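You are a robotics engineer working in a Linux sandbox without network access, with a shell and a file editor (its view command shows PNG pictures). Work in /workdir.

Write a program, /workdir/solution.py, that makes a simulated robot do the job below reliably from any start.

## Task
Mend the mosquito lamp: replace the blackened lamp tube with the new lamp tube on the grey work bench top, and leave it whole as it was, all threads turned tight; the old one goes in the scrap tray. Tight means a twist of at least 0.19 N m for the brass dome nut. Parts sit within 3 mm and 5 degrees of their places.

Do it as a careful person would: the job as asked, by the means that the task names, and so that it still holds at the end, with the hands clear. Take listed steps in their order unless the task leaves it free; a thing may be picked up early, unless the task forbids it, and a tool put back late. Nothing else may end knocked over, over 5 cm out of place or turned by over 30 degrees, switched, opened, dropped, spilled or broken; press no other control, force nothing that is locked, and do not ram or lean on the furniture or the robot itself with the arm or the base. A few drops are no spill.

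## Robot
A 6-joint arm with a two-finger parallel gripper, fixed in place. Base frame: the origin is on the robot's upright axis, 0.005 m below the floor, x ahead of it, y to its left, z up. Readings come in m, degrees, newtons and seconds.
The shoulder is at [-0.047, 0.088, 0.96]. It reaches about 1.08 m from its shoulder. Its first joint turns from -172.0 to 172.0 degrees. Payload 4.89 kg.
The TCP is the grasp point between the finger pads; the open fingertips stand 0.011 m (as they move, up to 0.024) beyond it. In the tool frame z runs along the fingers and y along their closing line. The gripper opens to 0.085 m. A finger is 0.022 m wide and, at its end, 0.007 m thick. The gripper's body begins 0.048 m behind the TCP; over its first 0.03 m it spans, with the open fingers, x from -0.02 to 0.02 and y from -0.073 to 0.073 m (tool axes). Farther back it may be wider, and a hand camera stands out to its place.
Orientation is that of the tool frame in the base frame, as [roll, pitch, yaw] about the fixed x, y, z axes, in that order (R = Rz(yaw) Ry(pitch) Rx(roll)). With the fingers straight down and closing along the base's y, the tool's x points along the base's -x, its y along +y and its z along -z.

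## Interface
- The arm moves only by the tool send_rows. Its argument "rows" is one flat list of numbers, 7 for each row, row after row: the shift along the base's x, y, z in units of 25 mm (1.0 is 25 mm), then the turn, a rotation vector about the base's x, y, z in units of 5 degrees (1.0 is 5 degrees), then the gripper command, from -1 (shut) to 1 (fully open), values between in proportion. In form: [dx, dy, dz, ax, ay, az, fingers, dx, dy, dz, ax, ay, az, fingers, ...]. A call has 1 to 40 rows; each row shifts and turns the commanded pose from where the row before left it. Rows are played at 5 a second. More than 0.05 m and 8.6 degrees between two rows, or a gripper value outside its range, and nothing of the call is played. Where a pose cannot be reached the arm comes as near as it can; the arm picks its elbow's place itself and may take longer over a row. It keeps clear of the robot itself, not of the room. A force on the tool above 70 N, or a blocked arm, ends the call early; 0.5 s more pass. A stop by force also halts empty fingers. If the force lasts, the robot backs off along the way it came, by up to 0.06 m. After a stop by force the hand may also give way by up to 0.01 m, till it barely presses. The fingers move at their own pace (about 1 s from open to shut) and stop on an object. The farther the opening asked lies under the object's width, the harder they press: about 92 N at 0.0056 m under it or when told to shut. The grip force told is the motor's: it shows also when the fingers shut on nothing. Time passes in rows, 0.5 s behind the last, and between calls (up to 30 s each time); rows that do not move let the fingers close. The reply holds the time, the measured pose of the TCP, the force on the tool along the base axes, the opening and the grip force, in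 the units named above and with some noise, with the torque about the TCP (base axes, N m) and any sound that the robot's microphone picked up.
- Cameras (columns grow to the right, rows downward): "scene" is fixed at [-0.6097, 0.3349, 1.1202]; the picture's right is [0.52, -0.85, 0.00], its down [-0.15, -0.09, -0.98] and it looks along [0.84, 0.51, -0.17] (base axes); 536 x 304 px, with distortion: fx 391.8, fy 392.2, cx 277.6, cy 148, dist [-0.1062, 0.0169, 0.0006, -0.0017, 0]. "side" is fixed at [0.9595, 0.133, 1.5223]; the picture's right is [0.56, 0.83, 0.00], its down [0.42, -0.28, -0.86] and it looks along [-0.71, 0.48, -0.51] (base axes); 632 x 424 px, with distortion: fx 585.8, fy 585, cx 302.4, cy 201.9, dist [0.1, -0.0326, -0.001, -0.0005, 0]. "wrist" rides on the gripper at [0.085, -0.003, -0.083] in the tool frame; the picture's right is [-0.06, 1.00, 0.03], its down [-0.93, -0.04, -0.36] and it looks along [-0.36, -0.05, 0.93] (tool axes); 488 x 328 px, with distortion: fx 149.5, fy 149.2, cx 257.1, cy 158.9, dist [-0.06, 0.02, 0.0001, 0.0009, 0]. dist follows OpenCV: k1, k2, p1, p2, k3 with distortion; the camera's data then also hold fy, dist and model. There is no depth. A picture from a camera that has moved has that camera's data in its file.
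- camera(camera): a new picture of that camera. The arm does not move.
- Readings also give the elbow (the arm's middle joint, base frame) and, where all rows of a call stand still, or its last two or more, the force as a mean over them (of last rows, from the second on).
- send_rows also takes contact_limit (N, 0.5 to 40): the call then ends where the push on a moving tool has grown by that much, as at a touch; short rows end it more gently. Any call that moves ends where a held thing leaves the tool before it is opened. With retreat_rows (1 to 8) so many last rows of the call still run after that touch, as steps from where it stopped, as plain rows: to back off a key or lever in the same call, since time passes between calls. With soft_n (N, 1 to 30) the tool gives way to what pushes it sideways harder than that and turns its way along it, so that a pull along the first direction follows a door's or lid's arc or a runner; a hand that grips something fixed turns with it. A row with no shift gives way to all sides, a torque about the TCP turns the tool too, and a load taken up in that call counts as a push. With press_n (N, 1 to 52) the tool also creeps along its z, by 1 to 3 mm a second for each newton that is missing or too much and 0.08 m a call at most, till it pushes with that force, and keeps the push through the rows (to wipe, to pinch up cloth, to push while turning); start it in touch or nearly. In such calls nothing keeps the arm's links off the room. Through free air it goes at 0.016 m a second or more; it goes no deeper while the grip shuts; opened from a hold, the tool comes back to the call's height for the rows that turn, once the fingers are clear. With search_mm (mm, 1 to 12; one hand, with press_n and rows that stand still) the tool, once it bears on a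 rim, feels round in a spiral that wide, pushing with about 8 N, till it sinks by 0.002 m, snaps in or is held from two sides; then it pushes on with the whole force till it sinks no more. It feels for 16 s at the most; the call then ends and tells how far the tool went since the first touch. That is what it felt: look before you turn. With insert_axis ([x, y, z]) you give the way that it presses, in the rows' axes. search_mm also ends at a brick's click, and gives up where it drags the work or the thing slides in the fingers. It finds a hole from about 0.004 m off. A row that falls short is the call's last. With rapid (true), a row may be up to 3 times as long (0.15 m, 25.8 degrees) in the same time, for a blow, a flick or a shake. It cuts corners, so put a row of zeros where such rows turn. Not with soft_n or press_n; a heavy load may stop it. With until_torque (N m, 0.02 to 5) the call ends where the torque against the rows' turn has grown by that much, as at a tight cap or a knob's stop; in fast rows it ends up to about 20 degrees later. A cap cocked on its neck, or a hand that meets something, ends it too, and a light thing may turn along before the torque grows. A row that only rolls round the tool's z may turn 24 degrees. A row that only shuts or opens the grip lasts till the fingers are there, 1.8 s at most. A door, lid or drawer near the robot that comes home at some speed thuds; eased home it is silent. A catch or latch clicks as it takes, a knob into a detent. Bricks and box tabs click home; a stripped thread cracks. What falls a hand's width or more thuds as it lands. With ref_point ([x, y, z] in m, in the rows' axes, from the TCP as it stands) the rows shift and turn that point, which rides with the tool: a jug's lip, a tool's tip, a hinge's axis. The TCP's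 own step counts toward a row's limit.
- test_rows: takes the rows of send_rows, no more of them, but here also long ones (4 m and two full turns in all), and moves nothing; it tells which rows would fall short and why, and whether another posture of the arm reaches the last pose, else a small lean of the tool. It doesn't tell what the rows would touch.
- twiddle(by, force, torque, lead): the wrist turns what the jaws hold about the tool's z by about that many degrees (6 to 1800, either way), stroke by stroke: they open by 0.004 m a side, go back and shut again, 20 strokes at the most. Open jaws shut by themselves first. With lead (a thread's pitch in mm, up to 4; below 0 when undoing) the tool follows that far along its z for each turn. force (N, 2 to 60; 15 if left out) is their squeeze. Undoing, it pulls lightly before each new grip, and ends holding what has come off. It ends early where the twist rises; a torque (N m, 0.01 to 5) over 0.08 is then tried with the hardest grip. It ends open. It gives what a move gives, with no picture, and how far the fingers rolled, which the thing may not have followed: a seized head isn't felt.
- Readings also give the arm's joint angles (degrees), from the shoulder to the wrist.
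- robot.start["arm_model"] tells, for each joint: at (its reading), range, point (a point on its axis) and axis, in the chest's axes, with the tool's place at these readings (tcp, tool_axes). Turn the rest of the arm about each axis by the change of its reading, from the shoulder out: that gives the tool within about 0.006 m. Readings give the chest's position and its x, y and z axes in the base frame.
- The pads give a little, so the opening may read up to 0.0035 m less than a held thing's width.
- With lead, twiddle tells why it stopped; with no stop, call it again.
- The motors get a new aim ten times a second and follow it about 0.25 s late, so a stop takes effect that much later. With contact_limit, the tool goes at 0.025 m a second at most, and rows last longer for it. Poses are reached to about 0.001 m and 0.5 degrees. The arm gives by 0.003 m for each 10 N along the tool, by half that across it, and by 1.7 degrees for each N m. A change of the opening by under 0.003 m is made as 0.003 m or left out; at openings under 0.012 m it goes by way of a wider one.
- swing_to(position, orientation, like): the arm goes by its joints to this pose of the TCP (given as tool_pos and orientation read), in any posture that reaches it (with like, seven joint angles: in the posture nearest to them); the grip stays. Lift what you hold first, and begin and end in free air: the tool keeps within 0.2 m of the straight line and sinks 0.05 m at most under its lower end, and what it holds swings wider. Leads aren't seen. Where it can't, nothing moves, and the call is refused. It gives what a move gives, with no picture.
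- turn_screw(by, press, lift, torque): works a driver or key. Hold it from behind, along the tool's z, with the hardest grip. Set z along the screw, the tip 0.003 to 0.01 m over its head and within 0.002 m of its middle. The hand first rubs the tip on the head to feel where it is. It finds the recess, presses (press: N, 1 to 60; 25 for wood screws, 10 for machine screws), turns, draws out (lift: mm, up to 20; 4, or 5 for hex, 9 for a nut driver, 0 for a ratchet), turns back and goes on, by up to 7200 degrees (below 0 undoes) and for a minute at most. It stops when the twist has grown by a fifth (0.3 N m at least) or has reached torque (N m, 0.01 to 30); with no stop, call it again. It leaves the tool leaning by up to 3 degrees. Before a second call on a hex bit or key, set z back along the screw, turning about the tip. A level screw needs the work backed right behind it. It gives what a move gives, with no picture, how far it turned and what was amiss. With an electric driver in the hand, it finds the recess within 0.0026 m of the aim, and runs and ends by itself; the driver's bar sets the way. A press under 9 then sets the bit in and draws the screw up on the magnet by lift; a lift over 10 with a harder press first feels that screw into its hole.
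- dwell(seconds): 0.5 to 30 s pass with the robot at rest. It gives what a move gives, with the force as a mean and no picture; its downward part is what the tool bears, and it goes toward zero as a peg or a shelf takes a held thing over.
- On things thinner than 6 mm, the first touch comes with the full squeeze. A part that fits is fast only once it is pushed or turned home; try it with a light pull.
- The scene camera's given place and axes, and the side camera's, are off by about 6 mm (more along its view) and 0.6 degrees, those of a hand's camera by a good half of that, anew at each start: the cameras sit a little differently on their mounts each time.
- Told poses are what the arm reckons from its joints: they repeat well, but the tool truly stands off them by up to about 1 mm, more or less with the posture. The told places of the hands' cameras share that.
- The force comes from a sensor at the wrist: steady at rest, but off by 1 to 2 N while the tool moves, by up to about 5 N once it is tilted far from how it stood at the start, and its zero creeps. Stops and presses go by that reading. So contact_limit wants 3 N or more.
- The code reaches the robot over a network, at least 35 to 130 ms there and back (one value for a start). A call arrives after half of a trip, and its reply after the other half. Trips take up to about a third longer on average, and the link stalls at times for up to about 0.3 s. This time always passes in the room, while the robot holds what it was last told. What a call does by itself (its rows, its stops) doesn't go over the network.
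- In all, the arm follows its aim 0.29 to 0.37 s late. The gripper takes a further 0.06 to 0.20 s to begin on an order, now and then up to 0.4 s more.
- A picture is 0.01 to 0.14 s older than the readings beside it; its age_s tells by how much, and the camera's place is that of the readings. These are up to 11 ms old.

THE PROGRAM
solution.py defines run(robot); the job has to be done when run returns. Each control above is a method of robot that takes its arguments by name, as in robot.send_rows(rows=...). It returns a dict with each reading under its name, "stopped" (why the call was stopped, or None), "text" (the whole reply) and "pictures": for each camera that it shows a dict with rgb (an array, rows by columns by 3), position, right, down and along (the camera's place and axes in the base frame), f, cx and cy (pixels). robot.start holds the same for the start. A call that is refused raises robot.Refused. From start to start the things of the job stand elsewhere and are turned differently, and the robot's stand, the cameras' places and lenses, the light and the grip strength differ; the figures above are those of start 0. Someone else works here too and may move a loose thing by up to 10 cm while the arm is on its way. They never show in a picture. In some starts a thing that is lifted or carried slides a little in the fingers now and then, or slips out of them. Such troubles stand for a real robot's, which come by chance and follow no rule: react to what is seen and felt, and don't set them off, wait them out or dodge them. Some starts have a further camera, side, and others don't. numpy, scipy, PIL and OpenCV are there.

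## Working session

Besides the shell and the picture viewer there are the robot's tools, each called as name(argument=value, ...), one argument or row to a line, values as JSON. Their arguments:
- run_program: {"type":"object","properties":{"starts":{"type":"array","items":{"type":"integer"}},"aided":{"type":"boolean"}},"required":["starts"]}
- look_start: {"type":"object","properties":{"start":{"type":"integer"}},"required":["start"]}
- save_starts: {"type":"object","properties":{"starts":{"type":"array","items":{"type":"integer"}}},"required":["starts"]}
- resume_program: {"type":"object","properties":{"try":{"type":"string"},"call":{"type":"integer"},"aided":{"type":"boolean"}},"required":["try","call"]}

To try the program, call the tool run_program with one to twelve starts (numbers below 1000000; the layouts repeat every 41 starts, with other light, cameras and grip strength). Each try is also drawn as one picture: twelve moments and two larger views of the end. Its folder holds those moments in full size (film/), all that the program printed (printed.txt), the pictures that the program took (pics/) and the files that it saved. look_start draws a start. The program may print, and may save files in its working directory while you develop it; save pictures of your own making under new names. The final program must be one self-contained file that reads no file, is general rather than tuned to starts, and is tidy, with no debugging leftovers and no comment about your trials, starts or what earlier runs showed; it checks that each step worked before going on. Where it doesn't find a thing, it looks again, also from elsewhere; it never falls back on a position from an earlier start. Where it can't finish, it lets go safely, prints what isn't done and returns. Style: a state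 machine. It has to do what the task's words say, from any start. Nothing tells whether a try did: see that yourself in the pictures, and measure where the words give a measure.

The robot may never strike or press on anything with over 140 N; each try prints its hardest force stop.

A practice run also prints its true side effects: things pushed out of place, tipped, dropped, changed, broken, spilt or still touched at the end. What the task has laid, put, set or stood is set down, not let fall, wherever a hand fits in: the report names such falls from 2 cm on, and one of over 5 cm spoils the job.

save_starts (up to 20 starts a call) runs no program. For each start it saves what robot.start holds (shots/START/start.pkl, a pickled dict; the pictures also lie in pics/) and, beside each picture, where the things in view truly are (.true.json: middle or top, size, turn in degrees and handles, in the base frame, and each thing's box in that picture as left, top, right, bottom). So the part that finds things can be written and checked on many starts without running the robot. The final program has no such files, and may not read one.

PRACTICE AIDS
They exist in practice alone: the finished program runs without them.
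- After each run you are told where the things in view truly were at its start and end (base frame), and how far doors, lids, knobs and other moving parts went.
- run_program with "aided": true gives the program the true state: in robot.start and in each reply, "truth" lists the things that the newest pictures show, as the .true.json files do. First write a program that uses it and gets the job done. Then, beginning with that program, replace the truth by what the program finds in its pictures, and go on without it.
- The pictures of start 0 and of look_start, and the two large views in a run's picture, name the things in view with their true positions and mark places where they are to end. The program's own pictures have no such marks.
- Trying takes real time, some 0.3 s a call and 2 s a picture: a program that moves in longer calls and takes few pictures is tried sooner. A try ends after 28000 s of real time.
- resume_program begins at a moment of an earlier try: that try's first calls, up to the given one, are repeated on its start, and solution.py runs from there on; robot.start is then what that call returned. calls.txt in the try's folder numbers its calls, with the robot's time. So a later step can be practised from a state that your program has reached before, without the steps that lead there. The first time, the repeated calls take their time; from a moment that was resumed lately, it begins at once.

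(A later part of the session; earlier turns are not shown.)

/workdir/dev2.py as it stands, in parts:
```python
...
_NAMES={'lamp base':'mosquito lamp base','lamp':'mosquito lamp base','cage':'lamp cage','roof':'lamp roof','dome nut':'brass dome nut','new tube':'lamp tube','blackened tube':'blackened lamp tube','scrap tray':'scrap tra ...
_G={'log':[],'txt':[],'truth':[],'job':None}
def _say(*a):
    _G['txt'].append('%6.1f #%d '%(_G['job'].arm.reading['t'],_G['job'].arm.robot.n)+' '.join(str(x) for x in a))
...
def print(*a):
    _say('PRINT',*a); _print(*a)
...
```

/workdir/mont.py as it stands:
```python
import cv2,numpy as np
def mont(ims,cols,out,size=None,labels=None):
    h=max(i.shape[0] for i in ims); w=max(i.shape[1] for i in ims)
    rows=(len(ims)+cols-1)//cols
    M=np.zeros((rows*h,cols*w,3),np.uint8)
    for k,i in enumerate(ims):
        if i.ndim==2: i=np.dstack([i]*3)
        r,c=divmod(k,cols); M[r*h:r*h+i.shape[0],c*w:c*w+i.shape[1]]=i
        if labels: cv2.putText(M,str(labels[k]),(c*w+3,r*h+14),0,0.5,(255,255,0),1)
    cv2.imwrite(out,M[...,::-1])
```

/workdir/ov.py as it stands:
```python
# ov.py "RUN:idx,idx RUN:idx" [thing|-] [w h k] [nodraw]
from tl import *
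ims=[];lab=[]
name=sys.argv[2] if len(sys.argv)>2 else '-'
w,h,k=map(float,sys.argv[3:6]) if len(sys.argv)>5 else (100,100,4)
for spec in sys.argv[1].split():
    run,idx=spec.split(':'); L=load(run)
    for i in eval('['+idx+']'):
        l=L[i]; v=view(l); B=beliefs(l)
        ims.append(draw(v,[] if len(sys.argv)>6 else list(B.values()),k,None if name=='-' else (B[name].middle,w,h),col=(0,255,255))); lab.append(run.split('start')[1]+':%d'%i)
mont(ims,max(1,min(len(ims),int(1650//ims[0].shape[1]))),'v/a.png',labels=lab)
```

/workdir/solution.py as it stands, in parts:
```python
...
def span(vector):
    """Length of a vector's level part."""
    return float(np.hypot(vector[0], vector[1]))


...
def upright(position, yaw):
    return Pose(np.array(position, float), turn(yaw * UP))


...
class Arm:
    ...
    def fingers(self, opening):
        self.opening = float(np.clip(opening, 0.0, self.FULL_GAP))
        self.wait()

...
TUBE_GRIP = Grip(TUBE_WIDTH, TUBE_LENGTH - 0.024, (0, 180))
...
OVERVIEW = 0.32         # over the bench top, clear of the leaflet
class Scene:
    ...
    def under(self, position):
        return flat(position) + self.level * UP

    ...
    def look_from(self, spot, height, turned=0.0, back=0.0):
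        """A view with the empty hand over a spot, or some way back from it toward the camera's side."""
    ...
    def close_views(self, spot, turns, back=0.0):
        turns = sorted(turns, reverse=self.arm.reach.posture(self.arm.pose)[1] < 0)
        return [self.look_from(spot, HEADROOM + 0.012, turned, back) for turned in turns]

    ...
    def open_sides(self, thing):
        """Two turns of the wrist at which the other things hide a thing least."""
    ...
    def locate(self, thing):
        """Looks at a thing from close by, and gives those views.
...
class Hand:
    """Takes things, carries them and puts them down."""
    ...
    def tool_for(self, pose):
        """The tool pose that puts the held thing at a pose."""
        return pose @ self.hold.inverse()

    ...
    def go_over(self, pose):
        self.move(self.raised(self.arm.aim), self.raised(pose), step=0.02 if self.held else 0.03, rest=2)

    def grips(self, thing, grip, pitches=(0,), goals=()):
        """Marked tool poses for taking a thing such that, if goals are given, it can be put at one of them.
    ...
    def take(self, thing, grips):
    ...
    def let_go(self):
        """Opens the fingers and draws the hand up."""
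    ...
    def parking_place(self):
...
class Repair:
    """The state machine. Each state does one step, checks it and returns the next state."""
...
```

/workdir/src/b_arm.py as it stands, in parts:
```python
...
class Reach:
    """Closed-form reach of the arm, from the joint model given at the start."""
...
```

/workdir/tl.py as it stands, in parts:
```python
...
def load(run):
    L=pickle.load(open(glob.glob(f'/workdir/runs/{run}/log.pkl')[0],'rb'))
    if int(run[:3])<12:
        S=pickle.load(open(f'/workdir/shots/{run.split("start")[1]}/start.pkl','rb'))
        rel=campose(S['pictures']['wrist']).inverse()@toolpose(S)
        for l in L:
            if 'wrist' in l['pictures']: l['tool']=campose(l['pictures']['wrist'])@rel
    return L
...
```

View /workdir/v/b.png

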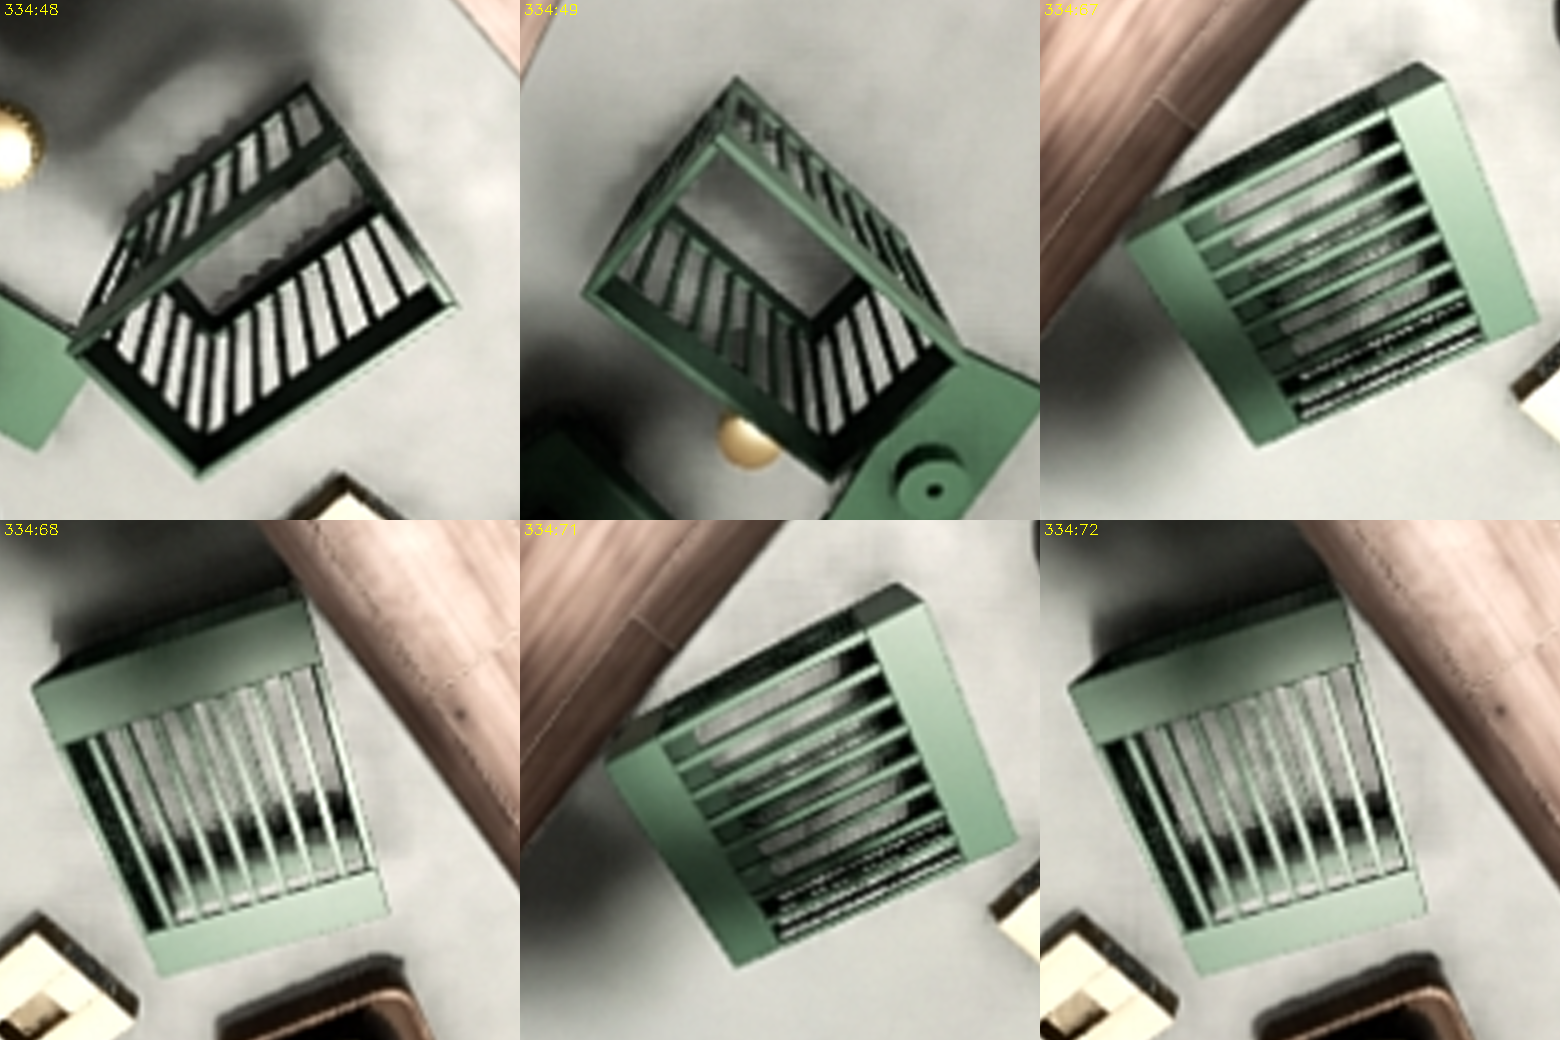

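View /workdir/runs/048_start334/film.png

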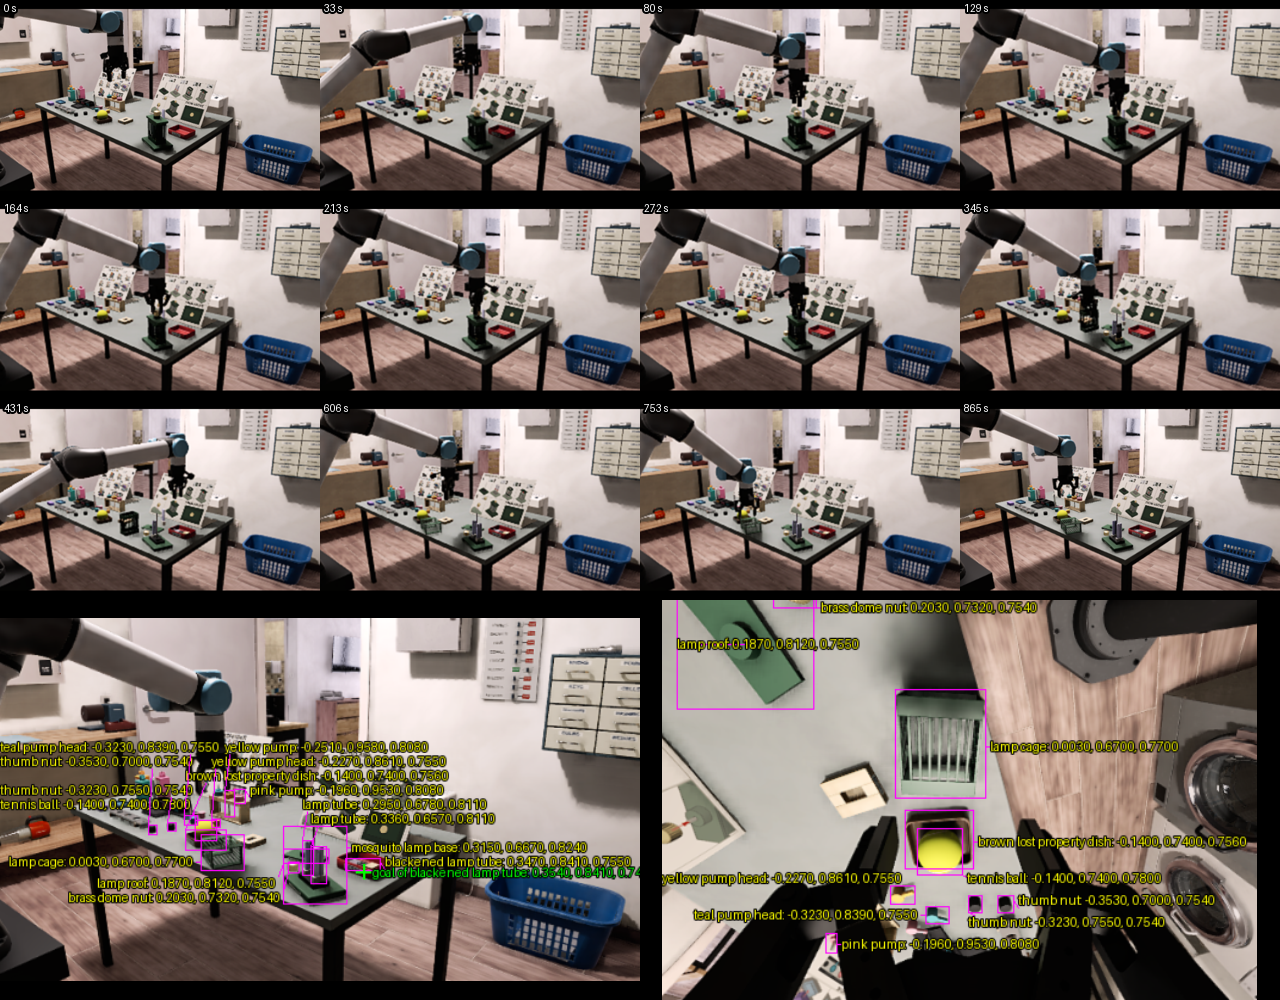

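```bash
cd /workdir && cat > dev5.py <<'E'

# ===== practice only: how do parts come to rest after a fall
def _drop(s):
    S,th=s.scene,s.held
    goal=s.parking_place()
    s.go_over(s.tool_for(goal))
    s.arm.fingers(s.arm.gap+0.005)
    s.let_go()
    th.pose=goal
    S.look_from(goal.p,OVERVIEW)
    T=[t for t in _G['truth'] if t['name']==_NAMES[th.name] and 'centre' in t and (th.name!='new tube' or span(np.array(t['centre'])-S.sound_tube.middle)>0.01)]
    if T:
        t=T[0]; c=np.array(t['centre'])
        _say('DROP',th.name,'d %.0f z %.0f tilt %s'%(1e3*span(c-goal.p),1e3*(c[2]-S.level),t['tilt']),'pics',len(_G['log']))
        if c[2]>S.level:
            th.pose=upright(S.under(c),t['yaw'])
            S.close_views(c,S.open_sides(th))
    else: _say('DROP',th.name,'GONE')
Hand.set_down=_drop
def scrap_old_tube(s):
    _G['state']='drop'
    for t in (s.scene.old_tube,s.scene.new_tube):
        if t is s.scene.new_tube: s.scene.locate(t)
        s.hand.take(t,s.hand.grips(t,TUBE_GRIP,range(-35,36,5))); _drop(s.hand)
Repair.scrap_old_tube=scrap_old_tube
Repair.TRIES=1
E
cat src/*.py dev2.py dev5.py > solution.py && python -c "import solution" && echo ok
```

```text
ok
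```

run_program(
  starts=[2,3,4,5,7,8,9,10],
  aided=true,
)

```text
start 2: the program ran to its end; ended at 530 s after 248 calls; force stops 0; side effects: mz tube old was dropped, not set down; picture: runs/049_start2/film.png
truly, at the start (base frame, m): mosquito lamp base middle [0.129, 0.628, 0.819], turned -8.0 degrees; lamp tube middle [0.188, 0.722, 0.788], turned -169.0 degrees; lamp tube middle [0.107, 0.631, 0.807], turned -8.0 degrees; lamp cage middle [0.129, 0.628, 0.814], turned -8.0 degrees; lamp roof middle [0.129, 0.628, 0.874], turned -8.0 degrees; brass dome nut middle [0.129, 0.628, 0.896], turned -8.0 degrees; blackened lamp tube middle [0.151, 0.625, 0.807], turned -8.0 degrees; scrap tray top [0.28, 0.775, 0.744], turned -21.0 degrees; tennis ball middle [-0.218, 0.695, 0.777], turned -60.0 degrees; brown lost property dish middle [-0.218, 0.695, 0.753], turned -60.0 degrees
truly, at the end (base frame, m): mosquito lamp base middle [0.129, 0.628, 0.819], turned -8.0 degrees; lamp tube middle [-0.001, 0.61, 0.748], turned 75.0 degrees; lamp tube middle [0.107, 0.631, 0.807], turned -8.0 degrees; lamp cage middle [-0.089, 0.712, 0.783], turned 68.0 degrees; lamp roof middle [0.098, 0.779, 0.752], turned -42.0 degrees; brass dome nut middle [0.282, 0.66, 0.751], turned 135.0 degrees; blackened lamp tube middle [0.017, 0.698, 0.748], turned 129.0 degrees; scrap tray top [0.28, 0.775, 0.744], turned -21.0 degrees; tennis ball middle [-0.219, 0.694, 0.777], turned -60.0 degrees; brown lost property dish middle [-0.219, 0.694, 0.753], turned -61.0 degrees; scrap tray middle [0.28, 0.775, 0.753], turned -21.0 degrees; yellow pump head middle [-0.279, 0.794, 0.751], turned -47.0 degrees; lamp leaflet middle [0.057, 1.031, 0.878], turned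 -15.0 degrees; thumb nut middle [-0.375, 0.75, 0.751], turned -22.0 degrees; pink pump middle [-0.268, 0.944, 0.8], turned -10.0 degrees

start 3: the program ran to its end; ended at 450 s after 216 calls; force stops 0; side effects: mz tube old was dropped, not set down; picture: runs/049_start3/film.png
truly, at the start (base frame, m): mosquito lamp base middle [0.476, 0.749, 0.819], turned -74.0 degrees; lamp tube middle [0.279, 0.852, 0.787], turned 78.0 degrees; lamp tube middle [0.469, 0.771, 0.806], turned -74.0 degrees; lamp cage middle [0.476, 0.749, 0.813], turned -74.0 degrees; lamp roof middle [0.476, 0.749, 0.875], turned -74.0 degrees; brass dome nut middle [0.476, 0.749, 0.899], turned 86.0 degrees; blackened lamp tube middle [0.482, 0.727, 0.806], turned -74.0 degrees; scrap tray top [0.626, 0.629, 0.742], turned -37.0 degrees
truly, at the end (base frame, m): mosquito lamp base middle [0.477, 0.749, 0.819], turned -70.0 degrees; lamp tube middle [0.404, 0.602, 0.745], turned 135.0 degrees; lamp tube middle [0.469, 0.77, 0.806], turned -70.0 degrees; lamp cage middle [0.21, 0.636, 0.782], turned 61.0 degrees; lamp roof middle [0.501, 0.575, 0.75], turned -45.0 degrees; brass dome nut middle [0.363, 0.732, 0.751], turned -143.0 degrees; blackened lamp tube middle [0.397, 0.659, 0.787], turned -135.0 degrees; scrap tray top [0.626, 0.629, 0.742], turned -37.0 degrees; scrap tray middle [0.626, 0.629, 0.751], turned -37.0 degrees; tennis ball middle [0.16, 0.762, 0.775], turned 28.0 degrees; brown lost property dish middle [0.16, 0.762, 0.751], turned 28.0 degrees; lamp leaflet middle [0.609, 0.987, 0.861], turned -44.0 degrees; yellow pump head middle [0.145, 0.915, 0.748], turned -78.0 degrees

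start 4: the program ran to its end; ended at 456 s after 219 calls; force stops 0; side effects: mz tube old was dropped, not set down; picture: runs/049_start4/film.png
truly, at the start (base frame, m): mosquito lamp base middle [0.284, 0.589, 0.815], turned -16.0 degrees; lamp tube middle [0.483, 0.686, 0.783], turned -137.0 degrees; lamp tube middle [0.262, 0.595, 0.802], turned -16.0 degrees; lamp cage middle [0.284, 0.589, 0.809], turned -16.0 degrees; lamp roof middle [0.284, 0.589, 0.871], turned -16.0 degrees; brass dome nut middle [0.284, 0.589, 0.893], turned -131.0 degrees; blackened lamp tube middle [0.306, 0.582, 0.802], turned -16.0 degrees; scrap tray top [0.317, 0.745, 0.738], turned -117.0 degrees; thumb nut middle [-0.122, 0.742, 0.744], turned -72.0 degrees; tennis ball middle [0.061, 0.768, 0.771], turned 22.0 degrees; brown lost property dish middle [0.061, 0.768, 0.747], turned 22.0 degrees
truly, at the end (base frame, m): mosquito lamp base middle [0.284, 0.589, 0.815], turned -16.0 degrees; lamp tube middle [0.182, 0.604, 0.749], turned -168.0 degrees; lamp tube middle [0.262, 0.595, 0.802], turned -16.0 degrees; lamp cage middle [0.412, 0.476, 0.79], turned 45.0 degrees; lamp roof middle [0.204, 0.836, 0.746], turned -15.0 degrees; brass dome nut middle [0.407, 0.602, 0.748], turned -33.0 degrees; blackened lamp tube middle [0.15, 0.552, 0.742], turned 79.0 degrees; scrap tray top [0.317, 0.745, 0.738], turned -117.0 degrees; tennis ball middle [0.061, 0.768, 0.771], turned 22.0 degrees; scrap tray middle [0.317, 0.745, 0.749], turned -117.0 degrees; brown lost property dish middle [0.061, 0.768, 0.747], turned 22.0 degrees; yellow pump head middle [0.063, 0.873, 0.745], turned -35.0 degrees; pink pump middle [0.062, 0.937, 0.794], turned -31.0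 degrees; teal pump head middle [-0.003, 0.862, 0.745], turned 8.0 degrees; thumb nut middle [-0.122, 0.742, 0.744], turned -72.0 degrees; pink pump head middle [-0.063, 0.851, 0.745], turned -27.0 degrees

start 5: the program ran to its end; ended at 519 s after 255 calls; force stops 0; side effects: mz tube old was dropped, not set down; picture: runs/049_start5/film.png
truly, at the start (base frame, m): mosquito lamp base middle [0.415, 0.675, 0.819], turned -19.0 degrees; lamp tube middle [0.323, 0.791, 0.787], turned -130.0 degrees; lamp tube middle [0.394, 0.682, 0.806], turned -19.0 degrees; lamp cage middle [0.415, 0.675, 0.813], turned -19.0 degrees; lamp roof middle [0.415, 0.675, 0.874], turned -19.0 degrees; brass dome nut middle [0.415, 0.675, 0.896], turned -19.0 degrees; blackened lamp tube middle [0.436, 0.667, 0.806], turned -19.0 degrees; scrap tray top [0.581, 0.564, 0.743], turned -51.0 degrees; scrap tray middle [0.581, 0.564, 0.754], turned -51.0 degrees
truly, at the end (base frame, m): mosquito lamp base middle [0.415, 0.675, 0.819], turned -19.0 degrees; lamp tube middle [0.315, 0.98, 0.746], turned 102.0 degrees; lamp tube middle [0.393, 0.682, 0.806], turned -19.0 degrees; lamp cage middle [0.351, 0.804, 0.765], turned -156.0 degrees; lamp roof middle [0.479, 0.491, 0.751], turned -45.0 degrees; brass dome nut middle [0.4, 0.563, 0.749], turned 159.0 degrees; blackened lamp tube middle [0.301, 0.55, 0.746], turned 60.0 degrees; scrap tray top [0.581, 0.564, 0.743], turned -51.0 degrees; scrap tray middle [0.581, 0.564, 0.754], turned -51.0 degrees; lamp leaflet middle [0.542, 0.896, 0.867], turned -51.0 degrees
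scrap_old_tube: the new tube is not to be found
Not done: the new tube is not on the lamp; the cage is not on the lamp; the roof is not on the lamp; the dome nut is not on the lamp; the blackened tube is not in the scrap tray; the dome nut is not tightened

start 7: the program ran to its end; ended at 519 s after 237 calls; force stops 0; side effects: mz tube old was dropped, not set down; picture: runs/049_start7/film.png
truly, at the start (base frame, m): mosquito lamp base middle [0.205, 0.613, 0.826], turned 12.0 degrees; lamp tube middle [0.058, 0.835, 0.794], turned -34.0 degrees; lamp tube middle [0.183, 0.608, 0.814], turned 12.0 degrees; lamp cage middle [0.205, 0.613, 0.821], turned 12.0 degrees; lamp roof middle [0.205, 0.613, 0.882], turned 12.0 degrees; brass dome nut middle [0.205, 0.613, 0.904], turned 148.0 degrees; blackened lamp tube middle [0.227, 0.617, 0.814], turned 12.0 degrees; scrap tray top [0.257, 0.788, 0.75], turned 139.0 degrees; tennis ball middle [-0.08, 0.705, 0.783], turned -7.0 degrees; brown lost property dish middle [-0.08, 0.705, 0.758], turned -7.0 degrees; thumb nut middle [-0.276, 0.697, 0.757], turned -20.0 degrees; pink pump middle [-0.164, 0.9, 0.81], turned -8.0 degrees; teal pump head middle [-0.262, 0.786, 0.757], turned -27.0 degrees; thumb nut middle [-0.324, 0.726, 0.757], turned 16.0 degrees; yellow pump middle [-0.218, 0.908, 0.81], turned -8.0 degrees; yellow pump head middle [-0.206, 0.835, 0.757], turned 44.0 degrees
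truly, at the end (base frame, m): mosquito lamp base middle [0.205, 0.613, 0.826], turned 12.0 degrees; lamp tube middle [0.407, 0.579, 0.761], turned -107.0 degrees; lamp tube middle [0.183, 0.608, 0.814], turned 12.0 degrees; lamp cage middle [0.069, 0.637, 0.801], turned 92.0 degrees; lamp roof middle [0.133, 0.748, 0.758], turned -60.0 degrees; brass dome nut middle [0.422, 0.654, 0.76], turned 66.0 degrees; blackened lamp tube middle [0.358, 0.646, 0.794], turned -135.0 degrees; scrap tray top [0.257, 0.788, 0.75], turned 139.0 degrees; scrap tray middle [0.257, 0.788, 0.761], turned 139.0 degrees

start 8: the program ran to its end; ended at 477 s after 228 calls; force stops 0; side effects: sd shampoo head was pushed out of place; mz tube old was dropped, not set down; picture: runs/049_start8/film.png
truly, at the start (base frame, m): mosquito lamp base middle [0.368, 0.547, 0.816], turned -74.0 degrees; lamp tube middle [0.265, 0.691, 0.784], turned -174.0 degrees; lamp tube middle [0.362, 0.569, 0.803], turned -74.0 degrees; lamp cage middle [0.368, 0.547, 0.81], turned -74.0 degrees; lamp roof middle [0.368, 0.547, 0.871], turned -74.0 degrees; brass dome nut middle [0.368, 0.547, 0.893], turned -74.0 degrees; blackened lamp tube middle [0.374, 0.526, 0.803], turned -74.0 degrees; scrap tray top [0.485, 0.436, 0.74], turned -113.0 degrees; tennis ball middle [0.192, 0.639, 0.773], turned -62.0 degrees; scrap tray middle [0.485, 0.436, 0.75], turned -113.0 degrees; brown lost property dish middle [0.192, 0.639, 0.748], turned -62.0 degrees
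truly, at the end (base frame, m): mosquito lamp base middle [0.368, 0.547, 0.816], turned -74.0 degrees; lamp tube middle [0.264, 0.556, 0.784], turned -122.0 degrees; lamp tube middle [0.362, 0.569, 0.803], turned -74.0 degrees; lamp cage middle [0.18, 0.733, 0.775], turned 91.0 degrees; lamp roof middle [0.616, 0.5, 0.748], turned -60.0 degrees; brass dome nut middle [0.541, 0.585, 0.749], turned -66.0 degrees; blackened lamp tube middle [0.449, 0.573, 0.743], turned 72.0 degrees; scrap tray top [0.485, 0.436, 0.74], turned -113.0 degrees; tennis ball middle [0.192, 0.638, 0.773], turned -62.0 degrees; brown lost property dish middle [0.192, 0.638, 0.748], turned -63.0 degrees; scrap tray middle [0.485, 0.436, 0.75], turned -113.0 degrees; lamp leaflet middle [0.553, 0.725, 0.862], turned -26.0 degrees; pink pump middle [0.234, 0.884, 0.797], turned -35.0 degrees; thumb nut middle [0.035, 0.768, 0.746], turned -40.0 degrees; yellow pump head middle [0.181, 0.861, 0.747], turned 51.0 degrees; yellow pump middle [0.194, 0.919, 0.797], turned -40.0 degrees

start 9: the program ran to its end; ended at 495 s after 234 calls; force stops 0; side effects: mz tube old was dropped, not set down; picture: runs/049_start9/film.png
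truly, at the start (base frame, m): mosquito lamp base middle [0.107, 0.641, 0.813], turned -16.0 degrees; lamp tube middle [-0.061, 0.845, 0.783], turned -162.0 degrees; lamp tube middle [0.087, 0.647, 0.802], turned -16.0 degrees; lamp cage middle [0.107, 0.641, 0.808], turned -16.0 degrees; lamp roof middle [0.107, 0.641, 0.866], turned -16.0 degrees; brass dome nut middle [0.107, 0.641, 0.887], turned -16.0 degrees; blackened lamp tube middle [0.128, 0.635, 0.802], turned -16.0 degrees; scrap tray top [0.103, 0.775, 0.741], turned -9.0 degrees
truly, at the end (base frame, m): mosquito lamp base middle [0.107, 0.641, 0.813], turned -16.0 degrees; lamp tube middle [0.217, 0.774, 0.744], turned -153.0 degrees; lamp tube middle [0.087, 0.647, 0.802], turned -16.0 degrees; lamp cage middle [-0.027, 0.616, 0.789], turned -90.0 degrees; lamp roof middle [0.268, 0.706, 0.748], turned -20.0 degrees; brass dome nut middle [0.215, 0.627, 0.747], turned -87.0 degrees; blackened lamp tube middle [0.277, 0.625, 0.783], turned -120.0 degrees; scrap tray top [0.103, 0.775, 0.741], turned -9.0 degrees; scrap tray middle [0.103, 0.775, 0.75], turned -9.0 degrees; lamp leaflet middle [0.111, 1.018, 0.872], turned 4.0 degrees

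start 10: the program ran to its end; ended at 464 s after 221 calls; force stops 0; side effects: mz tube old was dropped, not set down; picture: runs/049_start10/film.png
truly, at the start (base frame, m): mosquito lamp base middle [0.03, 0.697, 0.809], turned 22.0 degrees; lamp tube middle [-0.302, 0.758, 0.779], turned 106.0 degrees; lamp tube middle [0.01, 0.689, 0.797], turned 22.0 degrees; lamp cage middle [0.03, 0.697, 0.804], turned 22.0 degrees; lamp roof middle [0.03, 0.697, 0.861], turned 22.0 degrees; brass dome nut middle [0.03, 0.697, 0.882], turned -101.0 degrees; blackened lamp tube middle [0.05, 0.705, 0.797], turned 22.0 degrees; scrap tray top [0.176, 0.823, 0.737], turned -5.0 degrees; tennis ball middle [-0.216, 0.663, 0.77], turned -4.0 degrees; brown lost property dish middle [-0.216, 0.663, 0.746], turned -4.0 degrees; scrap tray middle [0.176, 0.823, 0.747], turned -5.0 degrees
truly, at the end (base frame, m): mosquito lamp base middle [0.03, 0.697, 0.809], turned 22.0 degrees; lamp tube middle [0.038, 0.848, 0.779], turned 46.0 degrees; lamp tube middle [0.01, 0.689, 0.797], turned 22.0 degrees; lamp cage middle [-0.097, 0.641, 0.785], turned 90.0 degrees; lamp roof middle [-0.043, 0.829, 0.745], turned -38.0 degrees; brass dome nut middle [0.197, 0.676, 0.743], turned -137.0 degrees; blackened lamp tube middle [-0.074, 0.761, 0.779], turned -135.0 degrees; scrap tray top [0.176, 0.823, 0.737], turned -5.0 degrees; lamp leaflet middle [0.024, 1.057, 0.874], turned 6.0 degrees; scrap tray middle [0.176, 0.823, 0.747], turned -5.0 degrees; tennis ball middle [-0.216, 0.663, 0.77], turned -4.0 degrees; brown lost property dish middle [-0.216, 0.663, 0.746], turned -4.0 degrees; pink pump middle [-0.378, 0.875, 0.79], turned 2.0 degrees; yellow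 pump head middle [-0.358, 0.786, 0.743], turned 28.0 degrees
```

```bash
cd /workdir && for d in runs/049_*; do echo $d; grep DROP $d/dev.txt | cut -c8-; done
```

```text
runs/049_start10
#128 DROP dome nut d 16 z 10 tilt 0 pics 21
#149 DROP roof d 9 z 12 tilt 0 pics 25
#169 DROP cage d 2 z 52 tilt 0 pics 29
#192 DROP blackened tube d 1 z 46 tilt 0 pics 35
#215 DROP new tube d 1 z 46 tilt 0 pics 41
runs/049_start2
#148 DROP dome nut d 2 z 12 tilt 0 pics 21
#171 DROP roof d 2 z 13 tilt 0 pics 25
#192 DROP cage d 91 z 44 tilt 90 pics 29
#216 DROP blackened tube d 30 z 9 tilt 92 pics 35
#242 DROP new tube d 51 z 9 tilt 92 pics 41
runs/049_start3
#115 DROP dome nut d 17 z 14 tilt 86 pics 21
#135 DROP roof d 3 z 13 tilt 0 pics 25
#158 DROP cage d 161 z 45 tilt 90 pics 29
#184 DROP blackened tube d 3 z 50 tilt 0 pics 35
#210 DROP new tube d 67 z 8 tilt 92 pics 41
runs/049_start4
#120 DROP dome nut d 117 z 14 tilt 88 pics 21
#143 DROP roof d 1 z 12 tilt 0 pics 25
#163 DROP cage d 1 z 56 tilt 0 pics 29
#187 DROP blackened tube d 71 z 8 tilt 92 pics 35
#213 DROP new tube d 30 z 15 tilt 93 pics 41
runs/049_start5
#145 DROP dome nut d 1 z 10 tilt 0 pics 21
#168 DROP roof d 1 z 12 tilt 0 pics 25
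#189 DROP cage d 193 z 26 tilt 90 pics 29
#215 DROP blackened tube d 53 z 7 tilt 92 pics 35
runs/049_start7
#145 DROP dome nut d 77 z 14 tilt 86 pics 21
#165 DROP roof d 1 z 12 tilt 0 pics 25
#185 DROP cage d 0 z 55 tilt 0 pics 29
#208 DROP blackened tube d 2 z 48 tilt 0 pics 35
#231 DROP new tube d 44 z 15 tilt 93 pics 41
runs/049_start8
#131 DROP dome nut d 65 z 14 tilt 86 pics 24
#154 DROP roof d 1 z 13 tilt 0 pics 28
#174 DROP cage d 153 z 40 tilt 90 pics 32
#197 DROP blackened tube d 41 z 8 tilt 92 pics 38
#222 DROP new tube d 1 z 49 tilt 0 pics 44
runs/049_start9
#136 DROP dome nut d 55 z 12 tilt 0 pics 21
#157 DROP roof d 10 z 13 tilt 0 pics 25
#178 DROP cage d 1 z 54 tilt 0 pics 29
#204 DROP blackened tube d 1 z 48 tilt 0 pics 35
#228 DROP new tube d 62 z 9 tilt 92 pics 41
```

```bash
cd /workdir && cat tl.py && cat t31.py | head -40 && python ov.py "049_start3:21,22 049_start4:21,22 049_start7:21,22 049_start8:24,25 049_start9:21,22 049_start2:21,22" "dome nut" 40 40 6.5 nodraw && python - <<'E'
import pickle,sys
sys.argv=['']
from tl import *
S=pickle.load(open('shots/0/start.pkl','rb'))
print(vars(Reach(S)))
E
```

```text
import pickle,glob,time,sys
from mont import mont
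for f in sorted(glob.glob('/workdir/src/*.py')): exec(compile(open(f).read(),f,'exec'))
np.set_printoptions(precision=3,suppress=True,linewidth=170)
def toolpose(l): return Pose(np.array(l['tool_pos']),Rotation.from_euler('xyz',l['orientation'],degrees=True).as_matrix())
def campose(p): return Pose(np.array(p['position']),Rotation.from_matrix(np.column_stack([p['right'],p['down'],p['along']])).as_matrix())
def load(run):
    L=pickle.load(open(glob.glob(f'/workdir/runs/{run}/log.pkl')[0],'rb'))
    if int(run[:3])<12:
        S=pickle.load(open(f'/workdir/shots/{run.split("start")[1]}/start.pkl','rb'))
        rel=campose(S['pictures']['wrist']).inverse()@toolpose(S)
        for l in L:
            if 'wrist' in l['pictures']: l['tool']=campose(l['pictures']['wrist'])@rel
    return L
def mkview(l,cal,gap=None):
    return View(l['pictures']['wrist'],l['tool'] if 'tool' in l else toolpose(l),l.get('finger_gap',0.085) if gap is None else gap,cal)
WHOLE_LAMP=[Solid(so.corners+h*UP) for S,h in ((BASE,0),(CAGE,BASE_TOP),(ROOF,ROOF_SEAT),(NUT,NUT_SEAT)) for so in S]
SH={'mosquito lamp base':(BASE,'green'),'lamp cage':(CAGE,'dark'),'lamp roof':(ROOF,'green'),'brass dome nut':(NUT,'brass'),'lamp tube':(TUBE,'violet'),'blackened lamp tube':(TUBE,'violet'),'scrap tray':(TRAY,'red')}
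def truths(L):
    out=[]
    for l in L:
        for t in l['truth']:
            if t['name'] in SH and 'centre' in t and not any(o['name']==t['name'] and np.linalg.norm(np.array(o['centre'])-t['centre'])<0.003 for o in out): out.append(t)
    return out
def tthing(t,s=1.0):
    return Thing(t['name'],*SH[t['name']],upright([*t['centre'][:2],t['foot_top_z'][0]],t['yaw']),np.ones(3)*s)
def draw(v,things,k=3,crop=None,col=(255,255,0)):
    im=cv2.resize(v.rgb.astype(np.uint8),None,fx=k,fy=k,interpolation=cv2.INTER_CUBIC)
    eye=v.camera.p
    for th in things:
        for so in th.solids:
            P,_,w=so.edges(th.to_own(eye)); P=th.to_world(P)
            if not len(P): continue
            h=np.any([o.hides(eye,P,-0.0004) for o in things],axis=0)
            for u in v.pixels(P[~h]):
                if np.abs(u).max()<2000: cv2.circle(im,tuple(((u+0.5)*k-0.5).round().astype(int).tolist()),1 if k>2 else 0,col,-1)
    if crop is not None:
        c=np.clip((v.pixels(crop[0])+0.5)*k,0,np.array(im.shape[1::-1])-1)
        im=cv2.getRectSubPix(im,(int(crop[1]*k),int(crop[2]*k)),tuple(c.round().tolist()))
    return im
def calibrated(s):
    L=load(f'007_start{s}'); cal=Calibration(); V=[mkview(l,cal) for l in L]; T=truths(L)
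    m,p,yaw,sc=pickle.load(open('/workdir/cal.pkl','rb'))[s]
    b=[t for t in T if t['name']=='mosquito lamp base'][0]
    dz=b['foot_top_z'][0]-p[2]; cal.mount=m.copy(); cal.mount[:3]+=V[5].told.R.T@(dz*UP)
    lamp=Thing('lamp',WHOLE_LAMP,'green',upright(p+dz*UP,yaw),np.ones(3)*(sc+0.003))
    tube=tthing([t for t in T if t['name']=='lamp tube' and span(np.array(t['centre'])-p)>0.06][0],sc+0.006)
    tr=[t for l in L for t in l['truth'] if t['name']=='scrap tray' and 'top' in t][0]
    tray=Thing('tray',TRAY,'red',upright(flat(tr['top'])+lamp.pose.p[2]*UP,tr['yaw']),np.array([(tr['size'][0]+0.01)/0.13,(tr['size'][1]+0.01)/0.089,1]))
    return V,cal,lamp,tube,tray
def mapim(B,c,k=3):
    n=131; h=np.zeros((n,n)); ij=lambda P:tuple(np.clip(((P-c)[:,:2]/0.008).round().astype(int)+65,0,n-1).T)
    np.maximum.at(h,ij(B.clutter),B.clutter[:,2]-c[2]+0.008)
    im=cv2.applyColorMap((h*900).clip(0,255).astype(np.uint8),cv2.COLORMAP_JET)[...,::-1].copy(); im[h==0]=120; im[ij(B.spots)]=255
    return cv2.resize(im.transpose(1,0,2)[:,::-1],None,fx=k,fy=k,interpolation=0)
NAMES={'lamp base':'mosquito lamp base','cage':'lamp cage','roof':'lamp roof','dome nut':'brass dome nut','new tube':'lamp tube','sound tube':'lamp tube','blackened tube':'blackened lamp tube','scrap tray':'scrap tray'}
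def view(l): return mkview(l,Calibration(l['mount'].copy(),l['grey'].copy()))
def beliefs(l):
    S=Scene(None); out={}
    for t in S.parts+[S.tray]:
        if t.name in l['belief']:
            p,R,size,m=l['belief'][t.name]; t.pose=Pose(p,R); t.size=size; out[t.name]=t
    return out
def truth_of(l,th):
    T=[t for t in l.get('truth',[]) if t['name']==NAMES[th.name] and 'centre' in t]
    return min(T,key=lambda t:np.linalg.norm(np.array(t['centre'])-th.middle)) if T else None
from tl import *; import tl
class FA(Arm):
    def __init__(s,S): s.reach=Reach(S); s.reading=S; s.opening=0.085; s.pivot=np.zeros(3)
def rebuild(run,tag='fit_new_tube',k=2):
    L=load(run); S0=pickle.load(open('shots/0/start.pkl','rb'))
    arm=FA(S0); S=Scene(arm)
    i=[i for i,l in enumerate(L) if l['tag']==tag][k]; l=L[i]
    n=[j for j,l in enumerate(L) if l['tag']=='measure_lamp'][0]
    j=[j for j,l in enumerate(L) if l['tag']=='remove_nut'][0]
    S.calibration=Calibration(l['mount'].copy(),l['grey'].copy()); S.level=l['level']
    def setb(l):
        S.mounted=set()
        for t in S.parts+[S.tray]:
            if t.name in l['belief']:
                p,R,size,m=l['belief'][t.name]; t.pose=Pose(p,R); t.size=size
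                if m: S.mounted.add(t)
    setb(L[j])
    V=[mkview(x,S.calibration) for x in L[:4]+L[n-6:n+4]]
    S.bench=Bench(V,S.base.pose.p,S.others())
    setb(l)
    return L,S,Hand(arm,S),i
if __name__=='__main__':
  for run in sys.argv[1:]:
    L,S,H,i=rebuild(run); t=S.new_tube
    print(run,'r %.3f'%span(t.pose.p-S.arm.reach.shoulder),'rel yaw %.0f'%wrap(t.pose.yaw-bearing(t.pose.p-S.arm.reach.shoulder),180))
    for g,n in ((TUBE_GRIP,'grip'),(TUBE_PINCH,'pinch')):
        for yaw in g.yaws:
            out=[]
            for p in range(-35,36,5):
                P=grip_pose(t,g,yaw,p); sl,ro=S.arm.reach.posture(P)
                if sl>0.0: out.append('%d:%.0f/%.0f/%.0f'%(p,1e3*S.clearance(P,g.width+LEEWAY,t),sl*1e3,ro))
            print('  ',n,yaw,' '.join(out))
{'shoulder': array([0.06, 0.  , 0.96]), 'hand': 0.24202884000000022, 'aside': 0.13396974947031356, 'ahead': 0.09996593283816721, 'length': 0.8170597479571182, 'roll_limit': 175.0}
```

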